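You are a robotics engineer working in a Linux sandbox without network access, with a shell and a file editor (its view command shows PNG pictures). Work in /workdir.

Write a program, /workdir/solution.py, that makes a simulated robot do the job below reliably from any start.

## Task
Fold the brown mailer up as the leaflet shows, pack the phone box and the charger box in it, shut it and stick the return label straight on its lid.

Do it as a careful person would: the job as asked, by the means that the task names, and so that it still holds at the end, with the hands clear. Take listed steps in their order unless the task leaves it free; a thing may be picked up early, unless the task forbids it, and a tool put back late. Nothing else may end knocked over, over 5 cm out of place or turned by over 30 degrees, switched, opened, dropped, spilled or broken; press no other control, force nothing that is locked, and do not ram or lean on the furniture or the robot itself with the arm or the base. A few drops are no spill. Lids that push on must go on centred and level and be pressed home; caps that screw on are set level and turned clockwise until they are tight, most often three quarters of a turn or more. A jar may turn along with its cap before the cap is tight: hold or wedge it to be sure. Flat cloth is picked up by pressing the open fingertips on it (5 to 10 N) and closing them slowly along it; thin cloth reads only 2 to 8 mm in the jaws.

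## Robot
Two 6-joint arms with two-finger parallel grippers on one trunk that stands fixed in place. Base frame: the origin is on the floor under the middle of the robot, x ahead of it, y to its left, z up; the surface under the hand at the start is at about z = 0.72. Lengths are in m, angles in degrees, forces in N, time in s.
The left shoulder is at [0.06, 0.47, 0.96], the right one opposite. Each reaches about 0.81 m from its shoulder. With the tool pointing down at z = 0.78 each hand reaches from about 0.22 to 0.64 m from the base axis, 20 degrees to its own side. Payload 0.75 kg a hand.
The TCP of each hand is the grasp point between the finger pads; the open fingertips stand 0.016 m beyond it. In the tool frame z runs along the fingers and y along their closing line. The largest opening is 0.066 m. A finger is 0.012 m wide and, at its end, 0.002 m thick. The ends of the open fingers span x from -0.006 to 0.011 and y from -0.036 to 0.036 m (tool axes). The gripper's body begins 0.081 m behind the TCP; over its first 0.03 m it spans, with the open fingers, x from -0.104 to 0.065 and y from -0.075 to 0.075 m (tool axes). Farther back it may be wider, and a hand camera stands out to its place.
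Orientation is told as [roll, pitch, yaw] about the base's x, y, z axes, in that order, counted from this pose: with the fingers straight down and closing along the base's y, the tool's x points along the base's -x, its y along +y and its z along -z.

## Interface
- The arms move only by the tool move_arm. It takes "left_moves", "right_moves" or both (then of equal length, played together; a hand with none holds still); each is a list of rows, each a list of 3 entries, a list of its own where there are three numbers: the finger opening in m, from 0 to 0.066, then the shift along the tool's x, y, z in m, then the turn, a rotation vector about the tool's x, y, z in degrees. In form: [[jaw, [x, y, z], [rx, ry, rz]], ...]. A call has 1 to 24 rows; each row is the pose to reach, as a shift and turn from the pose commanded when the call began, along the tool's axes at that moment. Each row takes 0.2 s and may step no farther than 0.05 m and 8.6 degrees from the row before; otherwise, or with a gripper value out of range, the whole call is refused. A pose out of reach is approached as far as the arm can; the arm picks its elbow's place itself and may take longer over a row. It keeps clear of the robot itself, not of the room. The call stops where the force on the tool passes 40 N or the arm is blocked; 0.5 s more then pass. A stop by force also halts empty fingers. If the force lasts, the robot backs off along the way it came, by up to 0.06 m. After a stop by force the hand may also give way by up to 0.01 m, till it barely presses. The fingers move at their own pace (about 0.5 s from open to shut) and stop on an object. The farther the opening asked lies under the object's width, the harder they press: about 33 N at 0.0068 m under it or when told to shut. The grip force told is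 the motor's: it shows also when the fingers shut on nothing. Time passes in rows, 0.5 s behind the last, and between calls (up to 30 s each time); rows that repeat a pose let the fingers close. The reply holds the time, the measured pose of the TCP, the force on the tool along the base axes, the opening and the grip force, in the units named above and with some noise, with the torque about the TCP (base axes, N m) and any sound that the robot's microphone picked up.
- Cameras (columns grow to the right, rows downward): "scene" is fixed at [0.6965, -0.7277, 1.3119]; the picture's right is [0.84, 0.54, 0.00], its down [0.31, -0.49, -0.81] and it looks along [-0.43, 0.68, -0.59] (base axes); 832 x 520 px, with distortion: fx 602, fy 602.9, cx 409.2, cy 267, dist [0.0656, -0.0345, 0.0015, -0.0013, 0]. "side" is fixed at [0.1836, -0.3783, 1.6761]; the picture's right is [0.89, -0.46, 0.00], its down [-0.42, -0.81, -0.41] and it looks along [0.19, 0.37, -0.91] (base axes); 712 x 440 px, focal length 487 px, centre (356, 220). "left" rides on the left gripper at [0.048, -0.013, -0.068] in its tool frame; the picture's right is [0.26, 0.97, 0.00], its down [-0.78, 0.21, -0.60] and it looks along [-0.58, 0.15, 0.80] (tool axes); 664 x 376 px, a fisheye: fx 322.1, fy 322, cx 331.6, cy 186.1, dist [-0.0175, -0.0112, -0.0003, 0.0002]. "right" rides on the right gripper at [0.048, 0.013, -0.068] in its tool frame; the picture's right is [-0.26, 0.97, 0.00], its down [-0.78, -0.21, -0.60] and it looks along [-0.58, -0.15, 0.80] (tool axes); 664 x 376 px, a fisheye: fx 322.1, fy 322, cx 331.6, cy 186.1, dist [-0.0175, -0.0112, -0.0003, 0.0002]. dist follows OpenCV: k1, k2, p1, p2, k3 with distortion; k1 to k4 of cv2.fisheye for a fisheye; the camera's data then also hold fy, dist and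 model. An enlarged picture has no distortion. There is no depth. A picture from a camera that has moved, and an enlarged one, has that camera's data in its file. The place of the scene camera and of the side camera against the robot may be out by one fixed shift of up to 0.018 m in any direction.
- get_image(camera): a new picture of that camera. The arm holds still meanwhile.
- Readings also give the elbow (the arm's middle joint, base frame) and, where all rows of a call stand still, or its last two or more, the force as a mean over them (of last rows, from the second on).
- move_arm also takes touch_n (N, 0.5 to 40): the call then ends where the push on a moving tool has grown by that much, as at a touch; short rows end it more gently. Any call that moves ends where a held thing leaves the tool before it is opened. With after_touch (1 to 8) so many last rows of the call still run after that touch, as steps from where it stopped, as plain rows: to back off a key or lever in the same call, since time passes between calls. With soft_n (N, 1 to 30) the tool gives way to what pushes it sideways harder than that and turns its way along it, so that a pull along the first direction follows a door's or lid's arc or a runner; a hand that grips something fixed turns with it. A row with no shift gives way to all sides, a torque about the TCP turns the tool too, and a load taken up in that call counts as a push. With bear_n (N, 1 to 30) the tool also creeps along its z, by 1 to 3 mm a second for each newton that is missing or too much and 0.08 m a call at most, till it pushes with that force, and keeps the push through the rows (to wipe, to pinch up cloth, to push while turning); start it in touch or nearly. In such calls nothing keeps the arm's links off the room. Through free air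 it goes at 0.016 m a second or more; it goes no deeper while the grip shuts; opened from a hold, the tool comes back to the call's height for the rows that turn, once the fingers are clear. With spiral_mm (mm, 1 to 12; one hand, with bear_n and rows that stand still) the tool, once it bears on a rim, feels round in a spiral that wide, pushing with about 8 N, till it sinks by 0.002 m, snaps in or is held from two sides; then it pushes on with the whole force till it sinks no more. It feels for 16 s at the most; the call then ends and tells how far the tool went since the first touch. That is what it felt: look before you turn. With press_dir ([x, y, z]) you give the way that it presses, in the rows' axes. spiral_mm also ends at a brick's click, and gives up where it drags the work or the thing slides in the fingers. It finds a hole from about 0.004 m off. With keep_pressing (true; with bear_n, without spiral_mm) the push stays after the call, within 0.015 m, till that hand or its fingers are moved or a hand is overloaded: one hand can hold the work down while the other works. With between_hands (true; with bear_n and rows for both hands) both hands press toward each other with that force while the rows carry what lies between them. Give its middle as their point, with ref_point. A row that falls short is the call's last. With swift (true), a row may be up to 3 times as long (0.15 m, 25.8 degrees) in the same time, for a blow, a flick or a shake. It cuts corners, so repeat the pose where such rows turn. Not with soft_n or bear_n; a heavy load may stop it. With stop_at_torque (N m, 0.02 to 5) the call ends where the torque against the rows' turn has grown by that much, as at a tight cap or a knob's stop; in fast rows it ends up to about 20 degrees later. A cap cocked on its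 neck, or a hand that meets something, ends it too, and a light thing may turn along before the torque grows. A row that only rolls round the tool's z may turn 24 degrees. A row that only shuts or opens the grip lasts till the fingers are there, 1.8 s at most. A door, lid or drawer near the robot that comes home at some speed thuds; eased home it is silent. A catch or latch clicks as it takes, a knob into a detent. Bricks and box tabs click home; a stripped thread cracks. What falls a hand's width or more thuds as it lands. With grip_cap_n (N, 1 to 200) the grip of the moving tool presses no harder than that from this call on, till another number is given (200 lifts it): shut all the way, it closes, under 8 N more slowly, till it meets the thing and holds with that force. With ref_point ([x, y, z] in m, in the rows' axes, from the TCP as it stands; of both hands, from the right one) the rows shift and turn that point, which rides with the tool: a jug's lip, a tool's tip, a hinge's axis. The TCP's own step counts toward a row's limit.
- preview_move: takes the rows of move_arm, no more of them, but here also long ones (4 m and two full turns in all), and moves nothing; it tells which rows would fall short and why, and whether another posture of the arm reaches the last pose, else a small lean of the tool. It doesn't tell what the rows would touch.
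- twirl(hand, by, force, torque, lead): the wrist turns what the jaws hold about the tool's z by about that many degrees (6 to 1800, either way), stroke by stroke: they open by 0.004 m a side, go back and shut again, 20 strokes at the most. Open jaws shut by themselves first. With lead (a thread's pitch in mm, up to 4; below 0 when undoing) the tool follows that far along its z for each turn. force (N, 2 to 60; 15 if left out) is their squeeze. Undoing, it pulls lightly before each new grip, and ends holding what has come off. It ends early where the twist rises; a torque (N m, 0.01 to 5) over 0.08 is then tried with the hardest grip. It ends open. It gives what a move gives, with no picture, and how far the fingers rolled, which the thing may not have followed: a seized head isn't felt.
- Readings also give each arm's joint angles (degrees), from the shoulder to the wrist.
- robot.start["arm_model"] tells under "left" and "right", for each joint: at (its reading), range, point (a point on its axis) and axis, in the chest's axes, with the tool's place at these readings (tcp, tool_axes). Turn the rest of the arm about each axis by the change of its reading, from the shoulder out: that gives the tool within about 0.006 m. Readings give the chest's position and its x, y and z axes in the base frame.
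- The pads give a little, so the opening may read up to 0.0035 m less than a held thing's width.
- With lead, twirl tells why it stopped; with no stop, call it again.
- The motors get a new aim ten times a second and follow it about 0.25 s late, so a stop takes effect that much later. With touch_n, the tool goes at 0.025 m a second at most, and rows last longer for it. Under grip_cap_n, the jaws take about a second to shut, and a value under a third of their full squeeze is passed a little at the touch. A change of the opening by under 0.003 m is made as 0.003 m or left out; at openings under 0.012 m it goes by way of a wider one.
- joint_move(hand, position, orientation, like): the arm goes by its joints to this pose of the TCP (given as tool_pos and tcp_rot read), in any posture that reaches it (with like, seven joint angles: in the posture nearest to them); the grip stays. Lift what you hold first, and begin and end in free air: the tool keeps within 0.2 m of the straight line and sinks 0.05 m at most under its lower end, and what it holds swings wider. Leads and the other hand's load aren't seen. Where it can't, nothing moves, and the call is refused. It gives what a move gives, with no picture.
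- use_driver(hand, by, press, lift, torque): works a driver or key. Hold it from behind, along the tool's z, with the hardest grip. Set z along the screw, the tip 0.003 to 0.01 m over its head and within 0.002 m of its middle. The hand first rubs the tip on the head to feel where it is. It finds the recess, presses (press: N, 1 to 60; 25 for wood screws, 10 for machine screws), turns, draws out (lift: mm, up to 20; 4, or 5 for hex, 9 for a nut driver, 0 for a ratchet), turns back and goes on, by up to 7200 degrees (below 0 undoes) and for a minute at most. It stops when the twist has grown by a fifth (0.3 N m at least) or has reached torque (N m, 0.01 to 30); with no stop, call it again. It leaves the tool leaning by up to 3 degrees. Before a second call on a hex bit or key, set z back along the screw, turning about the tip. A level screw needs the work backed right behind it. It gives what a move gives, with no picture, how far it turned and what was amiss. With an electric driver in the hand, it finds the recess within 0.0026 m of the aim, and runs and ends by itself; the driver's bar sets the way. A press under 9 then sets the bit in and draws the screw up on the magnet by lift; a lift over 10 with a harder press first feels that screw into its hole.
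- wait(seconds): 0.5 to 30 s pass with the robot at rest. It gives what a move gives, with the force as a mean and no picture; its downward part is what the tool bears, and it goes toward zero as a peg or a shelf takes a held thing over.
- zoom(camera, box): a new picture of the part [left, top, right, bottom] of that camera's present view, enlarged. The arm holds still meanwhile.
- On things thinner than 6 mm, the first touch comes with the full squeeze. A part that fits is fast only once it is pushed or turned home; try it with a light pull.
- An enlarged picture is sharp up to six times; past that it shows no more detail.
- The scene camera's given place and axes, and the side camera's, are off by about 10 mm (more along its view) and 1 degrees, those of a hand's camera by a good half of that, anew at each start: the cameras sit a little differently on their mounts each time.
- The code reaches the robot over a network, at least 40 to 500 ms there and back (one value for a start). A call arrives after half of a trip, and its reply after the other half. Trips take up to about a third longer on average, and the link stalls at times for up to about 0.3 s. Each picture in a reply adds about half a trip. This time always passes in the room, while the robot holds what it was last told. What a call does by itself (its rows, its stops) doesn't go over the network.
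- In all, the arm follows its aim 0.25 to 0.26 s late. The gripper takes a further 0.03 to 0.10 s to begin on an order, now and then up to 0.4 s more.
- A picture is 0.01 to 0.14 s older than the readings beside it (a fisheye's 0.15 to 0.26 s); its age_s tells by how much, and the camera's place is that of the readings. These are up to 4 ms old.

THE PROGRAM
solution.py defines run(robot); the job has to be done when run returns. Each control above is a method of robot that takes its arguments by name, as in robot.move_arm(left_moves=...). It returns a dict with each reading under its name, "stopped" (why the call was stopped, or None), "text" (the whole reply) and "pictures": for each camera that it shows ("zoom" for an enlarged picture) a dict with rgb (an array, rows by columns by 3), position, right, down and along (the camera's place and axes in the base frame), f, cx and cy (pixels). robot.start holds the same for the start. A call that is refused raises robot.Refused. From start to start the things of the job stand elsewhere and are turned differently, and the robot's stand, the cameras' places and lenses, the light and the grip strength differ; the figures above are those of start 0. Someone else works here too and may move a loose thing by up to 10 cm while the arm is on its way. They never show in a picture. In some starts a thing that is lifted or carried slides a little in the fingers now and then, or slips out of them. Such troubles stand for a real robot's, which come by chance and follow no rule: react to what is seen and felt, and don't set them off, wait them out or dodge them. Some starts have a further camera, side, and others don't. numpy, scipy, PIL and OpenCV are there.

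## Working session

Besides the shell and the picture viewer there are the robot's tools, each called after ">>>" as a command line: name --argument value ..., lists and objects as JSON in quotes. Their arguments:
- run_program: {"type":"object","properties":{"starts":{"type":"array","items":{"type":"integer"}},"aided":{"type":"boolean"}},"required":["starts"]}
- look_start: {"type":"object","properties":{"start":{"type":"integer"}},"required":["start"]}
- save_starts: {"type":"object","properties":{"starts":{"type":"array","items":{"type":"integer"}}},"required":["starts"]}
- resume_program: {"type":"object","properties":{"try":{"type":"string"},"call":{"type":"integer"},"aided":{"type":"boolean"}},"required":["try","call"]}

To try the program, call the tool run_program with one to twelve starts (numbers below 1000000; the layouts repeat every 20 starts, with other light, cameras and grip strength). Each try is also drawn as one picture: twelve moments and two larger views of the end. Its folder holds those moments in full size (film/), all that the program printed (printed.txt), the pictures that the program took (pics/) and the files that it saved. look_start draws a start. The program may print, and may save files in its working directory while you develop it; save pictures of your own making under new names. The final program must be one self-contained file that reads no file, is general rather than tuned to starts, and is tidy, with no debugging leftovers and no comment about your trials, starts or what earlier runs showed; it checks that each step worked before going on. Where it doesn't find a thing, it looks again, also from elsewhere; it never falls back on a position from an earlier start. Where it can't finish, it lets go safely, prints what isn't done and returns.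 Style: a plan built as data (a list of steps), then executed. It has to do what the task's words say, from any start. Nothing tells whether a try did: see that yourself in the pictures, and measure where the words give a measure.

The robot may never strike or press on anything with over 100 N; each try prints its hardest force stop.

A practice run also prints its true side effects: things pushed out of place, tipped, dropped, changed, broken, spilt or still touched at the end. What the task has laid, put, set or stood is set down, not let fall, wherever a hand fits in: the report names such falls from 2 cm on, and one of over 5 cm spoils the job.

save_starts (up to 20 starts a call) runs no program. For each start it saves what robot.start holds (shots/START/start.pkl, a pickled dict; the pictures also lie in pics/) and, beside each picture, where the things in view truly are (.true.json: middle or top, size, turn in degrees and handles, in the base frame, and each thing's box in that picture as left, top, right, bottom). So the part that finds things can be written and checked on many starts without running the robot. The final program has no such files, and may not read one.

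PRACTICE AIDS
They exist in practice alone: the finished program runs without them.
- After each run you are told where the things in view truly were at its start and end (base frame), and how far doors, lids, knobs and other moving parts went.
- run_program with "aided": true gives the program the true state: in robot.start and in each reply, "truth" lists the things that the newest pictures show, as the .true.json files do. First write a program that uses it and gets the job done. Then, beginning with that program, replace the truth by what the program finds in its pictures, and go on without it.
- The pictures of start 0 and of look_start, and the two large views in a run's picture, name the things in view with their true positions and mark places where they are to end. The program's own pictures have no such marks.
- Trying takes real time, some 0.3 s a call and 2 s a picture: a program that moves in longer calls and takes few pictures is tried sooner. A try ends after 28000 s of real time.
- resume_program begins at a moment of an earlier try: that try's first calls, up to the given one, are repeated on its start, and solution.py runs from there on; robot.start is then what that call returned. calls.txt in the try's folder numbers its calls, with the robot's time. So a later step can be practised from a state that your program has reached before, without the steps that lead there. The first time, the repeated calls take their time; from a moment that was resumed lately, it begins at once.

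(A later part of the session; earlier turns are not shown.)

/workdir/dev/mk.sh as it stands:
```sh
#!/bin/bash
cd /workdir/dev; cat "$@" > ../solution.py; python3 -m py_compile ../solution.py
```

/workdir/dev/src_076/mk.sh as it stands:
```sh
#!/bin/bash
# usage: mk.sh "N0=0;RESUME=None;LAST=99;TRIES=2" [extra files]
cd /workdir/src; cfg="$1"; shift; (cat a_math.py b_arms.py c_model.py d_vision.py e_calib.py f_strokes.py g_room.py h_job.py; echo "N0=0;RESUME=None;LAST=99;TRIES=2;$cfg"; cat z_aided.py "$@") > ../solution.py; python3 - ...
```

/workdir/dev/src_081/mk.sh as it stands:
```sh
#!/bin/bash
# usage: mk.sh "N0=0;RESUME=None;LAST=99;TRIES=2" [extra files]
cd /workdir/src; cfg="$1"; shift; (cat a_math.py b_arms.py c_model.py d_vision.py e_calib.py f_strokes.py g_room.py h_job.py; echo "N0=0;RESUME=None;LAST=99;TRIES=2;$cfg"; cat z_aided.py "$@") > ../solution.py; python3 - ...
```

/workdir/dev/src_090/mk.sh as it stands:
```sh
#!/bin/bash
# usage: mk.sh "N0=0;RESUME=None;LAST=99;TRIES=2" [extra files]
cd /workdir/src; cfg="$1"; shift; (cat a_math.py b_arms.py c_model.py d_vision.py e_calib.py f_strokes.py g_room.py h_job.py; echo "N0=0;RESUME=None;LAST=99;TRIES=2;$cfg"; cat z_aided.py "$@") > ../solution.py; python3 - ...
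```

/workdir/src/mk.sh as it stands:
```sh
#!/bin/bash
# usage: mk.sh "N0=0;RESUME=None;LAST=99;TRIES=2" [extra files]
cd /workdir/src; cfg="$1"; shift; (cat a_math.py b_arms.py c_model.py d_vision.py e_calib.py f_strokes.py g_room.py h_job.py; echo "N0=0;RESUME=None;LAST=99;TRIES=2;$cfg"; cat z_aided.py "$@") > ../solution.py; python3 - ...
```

```bash
cd /workdir/src; cat f_strokes.py
```

```text
# ---------------------------------------------------------------- strokes

class Way:
    """A waypoint of the left hand in the mailer's frame; the right hand takes its mirror image.

    The tip of one finger (1 or -1; 0 for the middle between them) lies at p when the fingers
    are jaw apart. grip is the opening asked for, and push the force that the tip is to exert.
    """

    def __init__(self, p, R, jaw=0, finger=0, grip=None, push=(0, 0, 0)):
        self.p, self.R, self.jaw, self.finger = np.array(p, float), R, jaw, finger
        self.grip, self.push = jaw if grip is None else grip, push

    def but(self, shift=(0, 0, 0), back=0, jaw=None, **changes):
        """The same waypoint without its push, shifted, drawn back along the fingers or otherwise changed."""
        way = Way(self.p + shift - back * self.R[:, 2], self.R, self.jaw, self.finger, self.grip)
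        if jaw is not None:
            way.jaw = way.grip = jaw
        vars(way).update(changes)
        return way

    def offset(self, side):
        return TIP + [0, side * self.finger * (self.jaw / 2 + 1) / 1e3, 0]

    def pose(self, side):
        M = np.diag([1., side, 1.])
        return at_tip(M @ self.p / 1e3, M @ self.R @ M, self.offset(side))


Move = namedtuple('Move', 'who verb ways options')
OWN, OTHER, BOTH = (1,), (-1,), (1, -1)
LOOKOUT = Way((0, 250, 170), lean(0, 0, 270), 66)
BYPASS = 245                                # a box in the hand passes the wings this far to the left
HOLD_FLAT = {'front': Way((35, 25, 2.8), lean(0, 25, 90), 50), 'back': Way((0, 207, 2.8), lean(0, 9, 90), 50)}
HOLD_BASE = Way((-12, 27, 3.2), lean(-4, 24, 200))
HOLD_WALL = Way((-15, 92, 61.5), lean(0, 36), push=(0, -3, 0))      # inward as well, lest the mailer tip


def move(verb, *ways, who=OWN, **options):
    return [Move(who, verb, ways, options)]


def perch(way):
    """Where a hand turns to a waypoint's orientation, clear of everything."""
    return Way((-15, 195, 145), way.R, way.grip)


def reach(*ways, who=OWN, flip=False):
    return (move('turn', perch(ways[0]), who=who, flip=flip)
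            + move('go', *ways, who=who, step=25, hold=1) + move('settle', who=who))


def leave(*ways, who=OWN):
    return move('go', *ways, perch(ways[-1]), who=who, step=30) + move('relax', who=who)


def touch(way, force, who=OWN):
    """Lower a fingertip onto a surface, and count heights from there."""
    return (move('go', way.but(), who=who, step=4) + move('go', way.but(push=(0, 0, -force)), who=who, hold=1)
            + move('ground', who=who))


def press(way, force, who=OWN):
    return (reach(way.but((0, 10, 95)), way.but((0, 0, 7)), who=who) + touch(way, min(force, 7), who)
            + move('go', way.but(push=way.push - force * UP), who=who, hold=1) + move('arrive', who=who, within=8))


def skim(start, end, flip):
    """Feel for the table beside a raised flap, and slide a fingertip under the flap just clear of the table."""
    return (reach(start.but((0, 0, 64)), start.but((0, 0, 6)), flip=flip) + touch(start, 4)
            + move('go', start.but((0, 0, 4)), hold=1) + move('settle') + move('go', end.but((0, 0, 4)), step=5))


def release(way, who=OWN):
    return move('go', way.but(), way.but((0, 0, 12)), who=who, step=10) + leave(way.but((0, 10, 95)), who=who)


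def held(stroke, hold, force):
    """A stroke during which the other hand holds the mailer down."""
    return stroke[:1] + press(hold, force, OTHER) + stroke[1:] + release(hold, OTHER)


def mirrored(stroke):
    return [step._replace(who=tuple(-w for w in step.who)) for step in stroke]


def on_panel(name, point, **angles):
    """A point of the flat blank, and its panel's axes, with the mailer folded to these angles."""
    frame = fold(angles)[name]
    return apply(frame, point), frame[:3, :3]


def tow_by_pressing(u, v, *slopes):
    """Slide the flat blank under the fingertips of both hands."""
    enter, part = [], []
    for who, slope in zip((OWN, OTHER), slopes):
        way = Way((u, v, CARD), lean(15, slope, 270))
        enter += press(way, 11, who)
        part += release(way, who)
    return enter + move('tow', who=BOTH, drag=5, slip=0.12, step=5, turn=1.5) + part


def tow_by_wall(angle, slope):
    """Slide the mailer by its front wall."""
    p, R = on_panel('front', (-100, 45, 0), front=angle)[0], ry(rad(max(angle, 91)))
    free = Way(p, R @ tool((-np.cos(rad(slope)), np.sin(rad(slope)), 0), UP), 30)
    grip = free.but(jaw=0)
    return (reach(free.but(back=70), free.but(back=22)) + move('go', free, step=8, hold=1) + move('go', grip, hold=4)
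            + move('feel', least=0.5, most=6) + move('go', grip.but((0, 0, 2))) + move('tow', step=7, turn=2)
            + move('settle') + move('go', free, hold=3) + leave(free.but(back=70)))


def tow_by_corners(slope):
    """Slide the folded mailer with the fingers of each hand astride one of two opposite corners."""
    enter, part = [], []
    for who, end in ((OWN, 1), (OTHER, -1)):
        outward = np.array([end, 1, 0]) / np.sqrt(2)
        astride = Way((58 * end, 99.5, 45) - 9 * outward, lean(0, slope, 270 - 45 * end), 34)
        free = astride.but(22 * outward)
        enter += reach(free.but((0, 25, 70)), free, who=who) + move('go', astride, who=who, step=5, hold=1)
        part += move('go', free, who=who, step=8) + leave(free.but((0, 25, 70)), who=who)
    return enter + move('tow', who=BOTH, squeeze=6, step=5, turn=1.5) + part


def tow_options(angles):
    """The (stroke, side) options for towing the mailer as it is folded, the best one first."""
    if angles['lid'] > 30:
        return [(tow_by_corners(slope), side) for slope in (25, 35) for side in (1, -1)]
    if angles['front'] > 60:
        return [(tow_by_wall(angles['front'], slope), side) for slope in (8, 24) for side in (1, -1)]
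    return [(tow_by_pressing(*point, *slopes), 1) for point in ((85, 120), (30, 125), (170, 110))
            for slopes in ((8, 8), (0, 22), (22, 0), (22, 22))]


def pinch_stroke(u, edge, top=30, spin=0):
    """One fingertip bears on the card while the other takes a flap by its edge and raises it."""
    finger = 1 if spin else -1
    ways = [Way((u, edge - 62, CARD), lean(0, -a, spin), 61 - 5 * (a / 50) ** 2, finger, push=(0, 0, -9))
            for a in (-2.4, 0, 3, 7, 12, 18, 24, 30, 36) if a <= top]
    end = ways[-1].but(jaw=66)
    return (press(ways[0].but(jaw=66), 9) + move('pinch', *ways)
            + move('go', end.but((0, 0, 12)), step=5, grip_cap_n=200) + leave(end.but((0, 15, 90))))


# The wall's angle, its ear's bend, and how far the hand is turned toward the wall's top.
WALL_KEYS = {'front': ((45, 36, 26), (70, 20, 42), (90, 0, 47), (105, -7, 47), (120, -13, 47),
                       (135, -18, 47), (152, -26, 47), (164, -33, 47)),
             'back': ((45, 26, 24), (70, 12, 30), (90, 0, 30), (105, -5, 30), (120, -12, 30),
                      (135, -19, 30), (152, -28, 30))}


def ear_grip(wall, angle, bend, turn):
    sign = 1 if wall == 'back' else -1
    wrist = np.array([sign * np.sin(rad(turn)), np.cos(rad(turn)), 0])
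    p, R = on_panel(wall + '_earL', np.array([sign * 86, 120, -2.4]) - 6 * wrist,
                    **{wall: angle, wall + '_earL': bend})
    return Way(p, R @ tool(wrist, -UP), 3, 1, grip=0, push=(0, 0, min(0, 90 - angle) / 15))


def take_flat_wall(wall, turn):
    """Slide a finger under a wall's raised ear, grip the ear and start the wall upward."""
    grip = ear_grip(wall, 0, 46, turn)
    out = unit(-grip.R[:, 2] * [1, 1, 0])
    under = [Way(grip.p * [1, 1, 0] + out * d + UP, grip.R, 66, 1) for d in (43, 5)]
    rising = ear_grip(wall, 20, 44 if wall == 'front' else 39, turn + (WALL_KEYS[wall][0][2] - turn) / 3)
    return (skim(*under, wall == 'back') + move('go', grip.but(grip=3), step=5) + move('go', grip, hold=3)
            + move('feel', least=0.5, most=6),
            move('go', rising, *[ear_grip(wall, *key) for key in WALL_KEYS[wall][:2]], step=8, turn=5))


def take_standing_wall(wall, angle, bend):
    """Grip the ear of a wall that is part of the way up."""
    grip = ear_grip(wall, angle, bend, WALL_KEYS[wall][1][2])
    open_ = grip.but(jaw=36, finger=0)
    return (reach(open_.but(back=50), open_, flip=wall == 'back') + move('go', grip, hold=4)
            + move('feel', least=0.5, most=6), [])


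def wall_stroke(wall, take, rise):
    """Take a wall by its ear, bend it well past upright and let the crease set."""
    over = [ear_grip(wall, *key) for key in WALL_KEYS[wall][2:]]
    free = over[0].but(jaw=30, finger=0)
    return held(take + rise + move('go', *over, step=8, turn=5, hold=2) + move('dwell', seconds=30)
                + move('go', *over[-2::-1], step=8, turn=6) + move('go', free, hold=2) + leave(free.but(back=50)),
                HOLD_FLAT[wall], 12)


# The sweeping fingertip (u, v, z) and the opening, on the way in and on the way out.
EAR_KEYS = {'back': (((60, 131, 26, 8), (41, 127, 29, 22), (28, 116, 33, 38), (22, 100, 37, 47), (23, 86, 33, 47),
                      (30, 74, 26, 35), (40, 66, 22, 24), (47, 65, 21, 16)),
                     ((43, 65, 21, 16), (37, 66, 22, 21), (27, 74, 24, 29), (21, 84, 26, 32), (21, 94, 28, 46))),
            'front': (((62, 131, 22, 8), (41, 127, 26, 22), (28, 116, 31, 38), (22, 100, 36, 48), (23, 86, 33, 48),
                       (30, 74, 26, 33), (41, 67, 22, 18), (48, 65, 22, 11)),
                      ((41, 65, 22, 11), (34, 67, 22, 18), (26, 74, 24, 26), (21, 84, 26, 31), (21, 94, 28, 46)))}


def ear_stroke(wall, angle, bend):
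    """One finger sweeps an ear round and squeezes it to its wall; the other backs the wall."""
    sign = 1 if wall == 'back' else -1
    corner = on_panel(wall + '_earL', (sign * 100, 146.5, 0), **{wall: angle, wall + '_earL': min(bend, 0)})[0]

    def way(u, v, z, jaw, slant=0.):
        wrist = (slant - 0.24, 0.8, 0.55) if wall == 'back' else (slant, 0.7, 0.7)
        return Way((sign * u, v, z), tool(wrist, np.array([1., 0, 0])), jaw, -sign)

    inward, outward = EAR_KEYS[wall]
    first = way(max(abs(corner[0]), 58) + 23, 134, 28, 4, 0.16)
    return (reach(first.but(back=50), first, flip=True)
            + move('go', way(*inward[0], 0.07), *[way(*key) for key in inward[1:]], step=10, hold=2)
            + move('go', *[way(*key) for key in outward], step=12) + leave(way(*outward[-1]).but(back=70)))


def lift_stroke():
    """Slide a finger under a flat side and raise it."""
    R = lean(8, 45, 180)
    under = [Way((-28, v, 1), R, 50, -1) for v in (232, 207)]
    lift = [Way((-28, 98 + r * np.cos(rad(a)), r * np.sin(rad(a))), R, 50, -1)
            for a, r in ((15, 105), (35, 103), (55, 102), (75, 100), (95, 97), (108, 93))]
    return (skim(*under, True) + move('go', *lift, step=15, hold=1) + move('go', *lift[-2:2:-1], step=20)
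            + leave(lift[3].but(back=50)))


# The rolling fingertip (v, z), the hand's lean, the opening, and the force outward and downward.
ROLL_KEYS = {'over': ((196, 76, 38, 16, 0, 0), (168, 74, 38, 16, 0, 0), (142, 82, 38, 16, 0, 0),
                      (118, 85, 38, 24, 0, 0), (100, 85, 38, 36, -1, 0), (88, 81, 36, 44, -3, 2),
                      (81, 72, 33, 42, -3, 5), (81, 63, 30, 33, -2, 8), (82, 57, 27, 27, -1, 10)),
             'ease': ((80, 61, 26, 30, 0, 2), (71, 59, 22, 38, 0, 1), (68, 53, 20, 42, 0, 3)),
             'again': ((138, 95, 42, 66, 0, 0), (88, 88, 45, 66, 0, 0), (66, 85, 45, 66, 0, 0), (53, 77, 40, 62, 0, 0),
                       (57, 61, 30, 50, 0, 2), (62, 50, 20, 42, 0, 3)),
             'down': ((67, 45, 15, 38, 0, 4), (67, 34, 10, 32, 0, 5), (71, 23, 3, 30, 1, 2), (80, 21, -2, 26, 3, -4))}


def roll_stroke(creased=False):
    """Push a raised side upright, roll its inner wall over, and squeeze and draw it into the slots.

    If the inner wall hangs inward already, it is the outer finger that pushes the side upright.
    """
    def squeeze(slope, z, force, grip=0):
        return Way((-28, 90, z), lean(9, slope, 180), 8.4, 1, grip=grip, push=(0, 0, -force))

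    def draw(grip):
        return (move('go', squeeze(-2, 18, grip - 1), hold=8, grip_cap_n=grip)
                + move('go', squeeze(-2, 18, 2), squeeze(-2, 18, 0, 14), hold=2))

    over, ease, again, down = ([Way((-28, v, z), lean(9, slope, 180), jaw, 1, push=(0, out, -force))
                                for v, z, slope, jaw, out, force in keys] for keys in ROLL_KEYS.values())
    first, *ways = again if creased else over
    stroke = reach(first.but((0, 10, 45)), first, flip=True) + move('go', *ways, step=7, turn=4, hold=2)
    if not creased:
        stroke += move('dwell', seconds=10) + move('go', *ease, step=5, hold=1)
    rocking = sum((move('go', squeeze(*key), turn=3, hold=2)
                   for key in ((-2, 24, -2, 24), (-2, 25, -3), (7, 25, -3), (1, 24, -2))), [])
    stroke += (move('go', *down, step=6, hold=1) + move('go', squeeze(1, 23, -4), step=4, hold=3)
               + 3 * move('if', test=lambda drive, arm: arm.width > 0.0096, then=rocking) + draw(13))
    for grip in (19, 25, 25):
        anew = move('go', squeeze(-2, 29, 0, 14), hold=1) + move('go', squeeze(-2, 29, 0), hold=5, grip_cap_n=grip)
        stroke += move('if', test=lambda drive, arm: not drive.clicks, then=anew + draw(grip))
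    free = Way((-28, 78, 19), lean(9, 0, 180), 36, 1)
    return (stroke + move('go', free, step=4, hold=2, grip_cap_n=200)
            + leave(free.but((0, 0, 75)), free.but((0, 40, 100), R=over[0].R)))


def seat_stroke(force=25):
    """Press on a rolled wall so that its tabs click home."""
    way = Way((-24, 89.5, 62), lean(-6, 3, 270))
    return press(way, force) + move('dwell', seconds=1) + release(way)


def pick_ways(R):
    """In a frame under a box's middle: where the hand's camera sees the box, and where the hand grips it."""
    return Way(18 * UP - R @ (-47, 0, 99), R, 66), Way((0, 0, 4 + 33 * abs(R[2, 1])), R, 66)


def holding(width):
    return move('feel', least=width - 6, most=width + 4)


def pick_stroke(R, width):
    """Grip a box that lies on the table, and lift it."""
    above, way = pick_ways(R)
    return (move('go', above, way.but((0, 0, 30)), step=20, hold=1) + move('settle') + move('go', way, step=8, hold=1)
            + move('arrive', within=11) + move('settle') + move('go', way.but(grip=0), hold=4) + holding(width)
            + move('go', way.but((0, 0, 30), grip=0), above.but(grip=0), step=15, hold=1) + holding(width))


def slide_stroke(slope, shift):
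    """Press on a box and slide it by a shift, in a frame under its middle."""
    start = Way((0, 0, 18), lean(slope))
    end, above = start.but(shift), (50 * np.sin(rad(slope)), 0, 120)
    return (move('turn', start.but(above), flip=False) + move('go', start.but((0, 0, 12)), step=15, hold=1)
            + move('settle') + move('go', start, start.but(push=(0, 0, -5)), step=4, hold=1)
            + move('go', end.but(push=(0, 0, -5)), step=6, hold=1)
            + move('go', end, end.but((0, 0, 12)), end.but(above), step=12) + move('relax'))


def return_stroke(R, beside):
    """Set the box in the hand back where it was taken from."""
    above, way = pick_ways(R)
    return (move('turn', beside.but(grip=0), flip=False) + move('go', above.but(grip=0), way.but((0, 0, 30), grip=0))
            + move('go', way.but((0, 0, 2), grip=0), step=6, hold=1) + move('go', way, hold=3)
            + move('go', way.but((0, 0, 30)), above, beside))


def put_stroke(way):
    """Set the box in the hand down inside the mailer."""
    beside, above = (way.but(p=np.array(p, float)) for p in ((-30, BYPASS, 110), (-20, 0, 110)))
    opening = way.jaw + 6
    free = way.but(jaw=opening)
    return (move('turn', beside, flip=False) + holding(way.jaw) + move('go', above, way.but(back=65), step=15, hold=1)
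            + move('arrive', within=14) + move('settle') + holding(way.jaw)
            + move('go', way.but(back=22), step=8, hold=1) + move('arrive', within=14) + move('settle')
            + move('go', way, step=3, hold=1) + move('go', free, hold=3) + move('go', free.but(back=60), step=10)
            + move('go', above.but(jaw=opening), beside.but(jaw=opening), step=30) + move('relax'))


# For each box: where it is put, gripped across its width or, turned by a quarter, across its length.
PUTS = {'phone': [Way((8, 0, 10), lean(-12, 0, 270), 58, grip=0)],
        'charger': [Way((0, 0, 27), lean(-11, 0, 270), 40, grip=0), Way((1, 0, 28), lean(-12, 0, 270), 56, grip=0)]}


def wing_grip(lid, wing, jaw=3, grip=0):
    p, R = on_panel('wingL', (195.3, 115.2, 0), back=88, lid=lid, wingL=wing)
    return Way(p, R @ tool((np.cos(rad(8)), np.sin(rad(8)), 0), -UP), jaw, grip=grip)


def on_lid(lid, R, r=92, v=20):
    return Way(on_panel('lid', (115.3 + r, v, -2.5), back=91, lid=lid)[0], R)


def wing_stroke(lid=0, left=0, right=0):
    """Fold both wings in, and lower the lid until the side walls hold them."""
    off, downward = wing_grip(48, 93, 16, 16), [on_lid(a, lean(8, 28, 270)) for a in (48, 58, 68, 78, 88)]

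    def take(who, wing):
        open_ = wing_grip(lid, wing, 50, 50)
        return (move('turn', open_.but((0, 25, 0), back=90), who=who, flip=False)
                + move('go', open_.but(back=30), open_, who=who, step=15, hold=1) + move('settle', who=who)
                + move('go', wing_grip(lid, wing), who=who, hold=5) + move('feel', who=who, least=0.5, most=6))

    def let_go(who):
        return (move('go', off, who=who, hold=2) + move('go', off.but(back=25), who=who, step=10)
                + move('go', off.but((0, 25, 50), back=25), who=who, step=20) + move('relax', who=who))

    inward = [wing_grip(0, a) for a in range(16, 97, 16) if a > min(left, right, 90)]
    return (take(OWN, left) + take(OTHER, right) + move('go', *inward, who=BOTH, step=8, turn=6, hold=1)
            + move('go', *[wing_grip(a, 96) for a in range(8, 49, 8)], who=BOTH, step=8, turn=4, hold=2)
            + let_go(OWN) + move('go', downward[0].but((5, 90, 60)), downward[0].but((15, 0, 15)), step=20, hold=1)
            + move('go', downward[0], step=6, hold=1) + let_go(OTHER)
            + move('go', off.but((0, 110, 60), back=25), who=OTHER) + press(HOLD_WALL, 15, OTHER)
            + move('go', *downward[1:], downward[-1].but(push=(0, 0, -4)), step=6, hold=2) + move('dwell', seconds=5)
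            + move('go', downward[3], downward[1], step=8) + leave(downward[1].but((0, 10, 60)))
            + release(HOLD_WALL, OTHER))


def tuck_grip(lid, tuck, jaw=3, grip=0):
    p, R = on_panel('tuck', (253.1, 72, 0), back=91, lid=lid, tuck=tuck)
    return Way(p, R @ tool((0, 1, 0), UP), jaw, grip=grip)


def crease_stroke(lid=65, tuck=0, dwell=8):
    """Take the tuck flap from the side and bend it past square. A lid that lies low may yet spring up."""
    lid = max(lid - 8, min(lid, 52))
    open_, free = tuck_grip(lid, tuck, 66, 66), tuck_grip(44, 62, 14, 14)
    keys = [key for key in ((54, 22), (44, 45), (37, 68), (34, 90), (34, 110)) if key[1] > tuck + 10]
    return (reach(open_.but((0, 0, 25), back=70), open_.but(back=30), open_, flip=True)
            + move('go', tuck_grip(lid, tuck), hold=5) + move('feel', least=0.5, most=6)
            + move('go', *[tuck_grip(*key) for key in keys], step=6, turn=5, hold=1) + move('dwell', seconds=dwell)
            + move('go', tuck_grip(40, 80), tuck_grip(44, 62), step=6, turn=5) + move('go', free, hold=3)
            + move('go', free.but(back=25), step=8) + leave(free.but((0, 0, 25), back=70)))


def corner_grip(lid, tuck, jaw, s, inward, down, v=-42):
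    """One fingertip on the tuck flap, s from its crease, and the other on the lid."""
    p = on_panel('tuck', (225.1 + s, v, -2.5), back=91, lid=lid, tuck=tuck)[0]
    hinge = on_lid(lid, DOWN, 0, v).p
    d = unit(on_lid(lid, DOWN, 50, v).p - hinge)
    foot = (p - hinge) @ d
    q = hinge + d * (foot - np.sqrt(jaw ** 2 - norm(p - hinge) ** 2 + foot ** 2))
    return Way(p, lean(-deg(np.arctan2(q[2] - p[2], q[0] - p[0])), 24, 270), jaw, -1, push=(inward, 0, -down))


def tuck_stroke():
    """Squeeze the tuck flap under the lid and steer its edge in behind the front wall."""
    ways = [corner_grip(*key) for key in (
        (46, 58, 66, 40, 0, 0), (50, 76, 66, 42, 0.5, 0), (52, 92, 62, 42, 1, 0), (53, 108, 56, 40, 1.5, 0),
        (53, 122, 50, 38, 2, 0), (59, 119, 48, 33, 1.5, 1), (65, 114, 48, 28, 1, 2), (70, 108, 50, 24, 1, 4),
        (76, 101, 52, 19, 0, 5))]
    free = ways[-1].but((-8, 0, 3), jaw=66)
    return (reach(ways[0].but((0, 60, 50)), ways[0].but((0, 0, 15)))
            + move('go', *ways[:5], step=5, turn=4, hold=2) + move('settle')
            + move('go', *ways[5:], step=4, turn=3, hold=2) + move('relax')
            + move('go', free, step=5, hold=1) + leave(free.but((0, 0, 55)), free.but((0, 80, 65))))


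def shut_stroke(force=15):
    """Press the lid down."""
    ways = [on_lid(a, lean(0, 14, 270), v=0) for a in (66, 70, 80, 89)]
    return (reach(ways[0].but((0, 20, 55)), ways[0].but((0, 0, 15))) + move('go', *ways[1:], step=5, hold=1)
            + move('go', ways[-1].but(push=(0, 0, -force)), hold=3) + release(ways[-1]))


# How the label is held: the hand's turn from the label's axis, and where the fingertips lie on it.
Hold = namedtuple('Hold', 'turn u v')
LABEL_END = 31                              # u and v count from this far before the label's middle


def label_grip(p, slope, hold, jaw):
    """The label's near end, at p, between fingers that lie one above the other."""
    R = ry(rad(slope)) @ rx(rad(max(0, hold.turn - 60) / 3))
    wrist = -np.cos(rad(hold.turn)), np.sin(rad(hold.turn)), 0
    return Way(p + R @ (hold.u, hold.v, 0), R @ tool(wrist, -UP), jaw)


def aside(way, distance):
    """A waypoint drawn back, on the level, from the label."""
    return way.but(-distance * unit(way.R[:, 2] * [1, 1, 0]))


def peel_stroke(hold, slope, flip):
    """Take the label by the end that overhangs the feeder, in a frame under the label's middle."""
    way = label_grip((-LABEL_END, 0, 74.5 + 10 * np.tan(rad(slope))), slope, hold, 28)
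    before = aside(way, 26)
    return (move('turn', before.but((0, 0, 80)), flip=flip) + move('go', before, step=15, hold=1) + move('settle')
            + move('go', way, step=8, hold=1) + move('settle') + move('go', way.but(jaw=0), hold=5)
            + move('go', way.but((0, 0, 25), jaw=0), step=5) + move('go', way.but((0, 0, 90), jaw=0), step=15))


def show_stroke(hold, flip, v=22):
    """Hold the label over the lid, and bring the other hand's camera to face it."""
    way, viewer = label_grip((-15, v, 136), 38, hold, 0), Way((70, -v + 5, 165), lean(-6, 22, 180), 66)
    return (move('turn', way.but((0, 0, 25)), flip=flip) + move('go', way, step=12, hold=1) + move('settle')
            + move('turn', viewer.but((-30, 150, 0)), who=OTHER, flip=False) + move('go', viewer, who=OTHER, hold=1))


def stick_stroke(hold, v=22):
    """Lay the label on the lid, far end first; the other hand pins it while the fingers slide out."""
    ways = [label_grip((u, v, 61 + max(z, hold.turn / 4.5)), slope, hold, 0) for u, z, slope in (
        (-15, 75, 38), (-15, 50, 38), (-19, 40, 37), (-24, 28, 35), (-28, 16, 33), (-30, 10, 32))]
    pin, free = Way((22, -v, 61), lean(12, 25, 270)), ways[-1].but(jaw=10)
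    return (move('go', Way((40, 150, 165), lean(-6, 22, 180), 66), who=OTHER)
            + move('go', *ways[:2], step=12, hold=1) + move('settle')
            + move('go', *ways[2:], step=4, hold=1) + press(pin, 9, OTHER) + move('go', free, hold=4)
            + move('go', aside(free, 24), step=3, hold=1) + move('go', aside(free, 28).but((0, 0, 70)), step=15)
            + release(pin, OTHER))


def smooth_stroke(v=22):
    """Dab the label down all over with both fingertips."""
    dabs = [Way((0, v + across, 61), lean(0, 15, 270), jaw) for jaw, across in ((18, 15), (18, -15), (58, -15), (58, 15))]
    stroke = reach(dabs[0].but((0, 0, 60)), dabs[0].but((0, 0, 8)))
    for dab in dabs:
        stroke += move('go', dab.but((0, 0, 8)), dab, dab.but(push=(0, 0, -10)), step=6, hold=2)
        stroke += move('go', dab, dab.but((0, 0, 10)), step=8)
    return stroke + leave(dabs[-1].but((0, 0, 70)))
```

```bash
cd /workdir/src; cat z_aided.py; cat c_model.py e_calib.py
```

```text
# ---- development harness (logging only)
import pickle, glob, time, traceback, builtins
np.set_printoptions(precision=3,suppress=True,linewidth=170)
_trace=open('trace.txt','w')
def print(*a):
    line=' '.join(map(str,a)); _trace.write(line+'\n'); _trace.flush()
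    if globals().get('LOUD') or line.startswith(('FAILED','DONE','real','ERROR','While','The label')): builtins.print(line[:200])
SHORT={'front wall':'front','back wall':'back','lid':'lid','tuck flap':'tuck'}
for w,s,g in(('left','L',1),('right','R',-1)):
    for a,k in(('front ear','front_ear'),('back ear','back_ear'),('lid wing','wing'),('outer wall','outer'),('wall top','top'),('inner wall','inner')): SHORT[w+' '+a]=k+s
class Spy:
    def __init__(s,robot): s.r=robot; s.Refused=robot.Refused; s.start=robot.start; s.truth={}; s.now={}; s.n=0; s.t=0; s.log=[]; s.calls=[]; s.seen(robot.start); s.told={}; s.tag=''
    def seen(s,r):
        s.t=r.get('time',s.t); now={SHORT.get(t['name'].replace('brown mailer ',''),t['name']):t for t in r.get('truth',[])}; s.now.update(now); s.truth.update(now)
        odd=[l for l in r['text'].split('\n') if l.startswith(('stopped','heard')) or 'short' in l and 'joints allow' not in l]
        if odd: print('   !',round(s.t),re.sub(r'\(the readings.*|; the commanded.*|stopped in |the force on the tool passed its limit|, approached as far as the arm can','',' '.join(odd))[:130])
    def __getattr__(s,name):
        def call(**kw):
            s.n+=1
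            try: r=getattr(s.r,name)(**kw)
            except s.Refused as e: print('   refused',name,str(e)[:200]); raise
            s.seen(r)
            if 'left_tool_pos' in r: s.last=r; s.calls.append((s.n,name,s.tag,kw,{k:v for k,v in r.items() if k not in('pictures','truth')}))
            return r
        return call
    def angles(s): return {k:v['now'] for k,v in s.now.items() if k in PANELS}
def wrap(owner,name):
    def deco(f):
        old=owner[name] if isinstance(owner,dict) else getattr(owner,name); new=lambda *a,**k:f(old,*a,**k)
        owner.__setitem__(name,new) if isinstance(owner,dict) else setattr(owner,name,new)
    return deco
@wrap(Driver,'photos')
def _(old,self,*arms):
    s=self.robot; s.now={}; V=old(self,*arms)
    for v in V: s.log.append(dict(c=v.camera,side=v.arm.side,q=v.q,cal=v.arm.calibration,T=v.pose(),width=v.arm.width,tag=s.tag,truth=dict(s.truth),now=list(s.now),t=s.t,hand=v.arm.pose(),other=self.arms[-v.arm.side].pose()))
    return V
_m=[0]
@wrap(Tracker,'misfit')
def _(old,self,x): _m[0]=old(self,x); return _m[0]
@wrap(Tracker,'search')
def _(old,self,x): print(f'    search (misfit {_m[0]:.3f})'); return old(self,x)
@wrap(Job,'look')
def _(old,self,**ex):
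    s=self.robot; before=dict(box=self.box,angles=dict(self.angles),expected=ex,locked=set(self.locked))
    try: return old(self,**ex)
    finally:
        for e in s.log[-2:]: e.update(look=True,before=before,box=self.box,angles=dict(self.angles))
        D=inv(before['box'])@self.box; A={k:v for k,v in self.angles.items() if abs(v-s.told.get(k,0))>3.5}; s.told.update(A); T=s.angles()
        print(f'  {s.t:.0f}s #{len(s.log)-2}',' '.join(f'{k}={v:.0f}' for k,v in A.items()),'| moved',(D[:2,3]*1e3).round().astype(int),int(deg(xy_yaw(D)[2]).round()),f'm{_m[0]*100:.1f}'*int(_m[0]>0.005),*[f'{k}!{T[k]:.0f}' for k in T if abs(T[k]-self.angles[k])>7])
@wrap(Planner,'best')
def _(old,self,sweeps,*a):
    c=old(self,sweeps,*a); _,k,place,tow=c; w=sweeps[k]
    print(f'  plan {c.cost:.0f} opt{k} {place[:2]} {deg(place[2]):.0f} tow={tow} gap {w.clearance(place[None],self.things)[0]:.0f} margin {w.margins(place[None],self.bounds).min():.0f} lee {w.leeway(place,self.arms):.0f} things {len(self.things)}'); return c
@wrap(Job,'slide')
def _(old,self,name,shift):
    p=self.things[name].pose[:2,3]; print('    slide',name,p,shift[:2]); old(self,name,shift); print('    slid, off by',((self.things[name].pose[:2,3]-p-shift[:2])*1e3).round())
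@wrap(Job,'sight_label')
def _(old,self,hold): r=old(self,hold); print('    hold',np.round(hold,1),np.round(r,1)); return r
@wrap(globals(),'calibrate')
def _(old,*a): r=old(*a); print('  misses',(r[1]*1e3).round(1)); return r
@wrap(globals(),'find_blank')
def _(old,*a): r=old(*a); print('  blank',xy_yaw(r[0]),f'{r[1]:.2f}'); return r
@wrap(globals(),'best_spot')
def _(old,views,name,z,middle,radius):
    r=old(views,name,z,middle,radius)
    if radius<0.2 and r[1] is not None: print(f'    in box: {name} {r[0]:.2f}',((r[1][:2,3]-middle)*1e3).round(),deg(xy_yaw(r[1])[2]).round(1))
    return r
@wrap(Job,'note')
def _(old,self,name,T):
    if name not in self.things or apart(T,self.things[name].pose)[0]>0.012: print('    seen',name,T[:2,3],deg(xy_yaw(T)[2]).round())
    old(self,name,T)
@wrap(Job,'sight_box')
def _(old,self,name,g): g=old(self,name,g); print('    grasp',round(g.cost),g.R[:,2].round(2),g.put.jaw); return g
@wrap(Job,'label_skew')
def _(old,self,v): r=old(self,v); print('    skew',r); return r
@wrap(Job,'back_off')
def _(old,self,*a,**k):
    tb=sys.exc_info()[2]
    if tb: print('    at',[(f.name,f.lineno) for f in traceback.extract_tb(tb)][1:4],f'call {self.robot.n} t {self.robot.t:.0f} #{len(self.robot.log)}'); self.drive.photos(*self.arms.values())
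    return old(self,*a,**k)
import sys
_settles=[]
@wrap(Driver,'settle')
def _(old,self,arms):
    n=self.robot.n; a=[norm(x.miss())*1e3 for x in arms]; old(self,arms); b=[norm(x.miss())*1e3 for x in arms]; _settles.append((self.robot.n-n,max(a),max(b)))
    if max(b)>2.5: print(f'    settle {self.robot.t:.0f}s',np.round(a,1),np.round(b,1))
@wrap(Driver,'do_ground')
def _(old,self,arms,f):
    old(self,arms,f)
    if abs(arms[0].rise)>0.0025: print(f'    ground {self.robot.t:.0f}s {arms[0].name} {arms[0].rise*1e3:.1f}')
def checkpoint(job,i):
    s=job.robot; st=dict(i=i,cal={k:a.calibration for k,a in job.arms.items()},rows={k:tuple([a.row.command,tuple(a.row.aim),a.row.q,a.trailing,a.trim]) for k,a in job.arms.items()},things={k:tuple(t) for k,t in job.things.items()},told=s.told,
        job={k:(tuple(v) if k in('bounds','hold') and v else v) for k,v in vars(job).items() if k not in('robot','drive','arms','things')},t=s.t,n=s.n)
    pickle.dump(st,open(f'ck{i:02d}.pkl','wb'))
def restore(job,path):
    st=pickle.load(open(path,'rb')); s=job.robot; vars(job).update(st['job']); s.told=st['told']; job.things={k:Thing(*t) for k,t in st['things'].items()}
    for k,a in job.arms.items(): a.calibration=st['cal'][k]; c,aim,q,a.trailing,a.trim=st['rows'][k]; a.row=Row(c,Aim(*aim),q)
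    if job.bounds: job.bounds=Bounds(*(tuple(job.bounds)+(0.215,))[:3])
    s.n+=st['n']; return st['i']
def run(robot):
    s=Spy(robot); job=Job(s); first=0; t0=time.time()
    try:
        if RESUME and robot.start["time"]>5: first=restore(job,min((f'/workdir/runs/{r}/ck{i:02d}.pkl' for r,i in RESUME),key=lambda p:abs(pickle.load(open(p,'rb'))['t']-robot.start['time'])))
        if first and "PREP" in globals(): first=PREP(job) or first
        for i,step in list(enumerate(PLAN))[first:(LAST if first else globals().get("LAST0",99))+1]:
            checkpoint(job,i); print(f'{i} {step.title} @{s.n}'); s.tag=step.title
            if not job.carry_out(step._replace(tries=min(step.tries,TRIES))): print('FAILED',step.title); job.back_off(); break
        else: checkpoint(job,min(LAST+1,len(PLAN))); print('DONE @',s.n)
    except Exception as e: print('ERROR',repr(e),[(f.name,f.lineno) for f in traceback.extract_tb(e.__traceback__)])
    print('settles',np.mean(_settles+[(0,0,0)],0).round(1)); print('real',round(time.time()-t0)); pickle.dump(s.log,open('log.pkl','wb')); pickle.dump(s.calls,open('calls.pkl','wb'))

TRACE=globals().get('TRACE')
if TRACE:
    _go=Driver.do_go; _last={}
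    def traced(self,arms,frame,*ways,**o):
        s=self.robot; mode=TRACE(s,arms,ways,o)
        if not mode: return _go(self,arms,frame,*ways,**o)
        for k,w in enumerate(ways):
            try: _go(self,arms,frame,w,**{**o,'hold':o.get('hold',0) if k==len(ways)-1 else 0})
            finally:
                if mode>1: self.photos(*[arms[0],self.arms[-arms[0].side]][:mode-1])
                A={k:v for k,v in s.angles().items() if abs(v-_last.setdefault(k,v))>1.5}; _last.update(A); out=''
                for a in arms:
                    tip=apply(inv(frame)@a.pose(),w.offset(a.side))*1e3*[1,a.side,1]; F=frame[:3,:3].T@s.last[a.name+'_contact_force']*[1,a.side,1]
                    out+=f' {a.name[0]} d{(tip-w.p).round().astype(int)} F{F.round().astype(int)} w{a.width*1e3:.1f}/{a.grip:.0f}'
                print(f'#{len(s.log)-1} {w.p.round().astype(int)}{out}',' '.join(f'{k}={v:.1f}' for k,v in A.items()))
    Driver.do_go=traced
# ---------------------------------------------------------------- the mailer

CARD = 2.8
Panel = namedtuple('Panel', 'parent hinge axis outline')


def cut_blank():
    """The panels of the flat blank, each after its parent."""
    def whole(half):
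        return half + [(u, -v) for u, v in half[::-1]]

    notch = [(-104.2, 1), (-105.5, 5.5), (-109.2, 9.3), (-114.7, 11.2)]
    tuck = [(225.1, 82.5), (255.5, 82.5), (264.2, 80.9), (271.3, 76), (276.1, 69.1), (277.9, 61)]
    ear = [(59.6, 94.9), (112.9, 94.9), (111, 121.9), (97.1, 146.5), (63.7, 146.5), (59.6, 142.7)]
    wing = [(117.8, 87.2), (218.6, 87.2), (200.7, 136.7), (164.2, 136.7), (153, 130.4),
            (138.5, 120.4), (128.1, 110.5), (122, 102.3), (118.6, 94.6)]
    outer = [(56.5, 98.2), (57.8, 104), (57.8, 157.3)]
    top = [(53.6, 157.3), (53.4, 164.1)]
    inner = [(53.4, 164.1), (50.5, 220.2), (41, 220.2), (38.2, 222.9), (20.7, 222.9), (18.2, 220.2)]
    outer, top, inner = (p + [(-u, v) for u, v in p[::-1]] for p in (outer, top, inner))
    panels = {'base': (None, (0, 0), (0, 0), whole([(-56.5, 98.2), (56.5, 98.2)])),
              'front': ('base', (-56.5, 0), (0, 1), whole(notch + [(-114.7, 94.9), (-56.5, 94.9)])),
              'back': ('base', (56.5, 0), (0, -1), whole([(56.5, 94.9), (115.3, 94.9)])),
              'lid': ('back', (115.3, 0), (0, -1), whole([(115.3, 87.2), (225.1, 87.2)])),
              'tuck': ('lid', (225.1, 0), (0, -1), whole(tuck))}
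    for tag, side in (('L', 1), ('R', -1)):
        for name, parent, hinge, outline in (
                ('front_ear', 'front', 94.9, [(-u, v) for u, v in ear]),
                ('back_ear', 'back', 94.9, ear), ('wing', 'lid', 87.2, wing),
                ('outer', 'base', 98.2, outer), ('top', 'outer' + tag, 157.3, top),
                ('inner', 'top' + tag, 164.1, inner)):
            panels[name + tag] = (parent, (0, side * hinge), (side, 0), np.multiply(outline, (1, side)))
    return {name: Panel(parent, np.r_[hinge, 0.], np.r_[axis, 0.], np.array(outline, float))
            for name, (parent, hinge, axis, outline) in panels.items()}


PANELS = cut_blank()
SLOTS = [np.array([(17.6, 89.2), (41.4, 89.2), (41.4, 93.7), (17.6, 93.7)]) * (a, b)
         for a in (1, -1) for b in (1, -1)]


def fold(angles):
    """For each panel, the pose that takes the flat blank's mid-plane to the mailer's frame."""
    frames = {'base': pose([0, 0, CARD / 2])}
    for name, panel in PANELS.items():
        if panel.parent:
            R = rot(panel.axis * rad(angles.get(name, 0.)))
            frames[name] = frames[panel.parent] @ pose(panel.hinge - R @ panel.hinge, R)
    return frames


def along(outline, step, phase=0.5):
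    """Points along a closed outline, and the outward normal at each."""
    points, normals = [], []
    turning = np.sign(cv2.contourArea(np.float32(outline), oriented=True))
    for a, b in zip(outline, np.roll(outline, -1, 0)):
        count = max(1, round(norm(b - a) / step))
        points += [a + (b - a) * (i + phase) / count for i in range(count)]
        normals += [turning * unit(b - a)[::-1] * (1, -1)] * count
    return tuple(np.c_[p, np.zeros(len(p))] for p in (points, normals))


# ---------------------------------------------------------------- calibration on the flat blank

EXPECTED_ERROR = np.r_[[0.006] * 3, [0.012] * 6, 0.02, 0.02, 0.04, [0.002] * 3, [0.0015] * 3, [0.002] * 3]
# Fingertips, the azimuth that the hand points toward, its tilt and its roll.
SURVEY = (((0.34, 0.25, 0.89), -90, 0, 0), ((0.29, 0.05, 0.90), 0, 0, 0), ((0.33, 0.10, 0.85), -20, -12, -40),
          ((0.40, 0.13, 0.85), -70, 15, -70), ((0.33, 0.17, 0.85), -90, 0, 0), ((0.33, 0.08, 0.82), -90, 25, 25),
          ((0.32, 0.06, 0.83), -50, 30, 150), ((0.30, 0.06, 0.82), -30, 25, 20))


def survey_poses(side, y):
    for (x, out, z), azimuth, tilt, roll in SURVEY:
        R = rz(rad(azimuth * side)) @ ry(-rad(tilt)) @ DOWN @ rz(rad(roll * side))
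        yield at_tip([x, out * side + y * (0.5 if y * side < 0 else 1), z], R)


def calibrate(arms, sightings, box):
    """Fit both arms' errors and the blank's pose to (view, camera pose on the blank) pairs.

    Returns the blank's pose and the miss (m) that is left for each view.
    """
    def unpack(x):
        return pose(box[:3, 3] + x[:3], rz(x[3]) @ box[:3, :3]), {1: x[4:25], -1: x[25:]}

    def misses(x):
        at, calibration = unpack(x)
        errors = [inv(at @ seen) @ view.pose(calibration[view.arm.side]) for view, seen in sightings]
        return np.array([np.r_[apply(E, UP / 10) - UP / 10, 0.15 * rotvec(E[:3, :3])] for E in errors])

    scale = np.r_[[0.003] * 4, EXPECTED_ERROR, EXPECTED_ERROR]
    x = least_squares(lambda x: np.r_[misses(x).ravel() / 0.0004, x[2] / 0.003, x[4:] / scale[4:]],
                      np.zeros(len(scale)), loss='soft_l1', f_scale=2.5, x_scale=scale, max_nfev=15).x
    at, calibration = unpack(x)
    for side, arm in arms.items():
        arm.calibration = calibration[side]
    return at, np.abs(misses(x)).max(1)
```

```bash
cd /workdir/src; ./mk.sh "TRIES=5"
```

```text
(no output)
```

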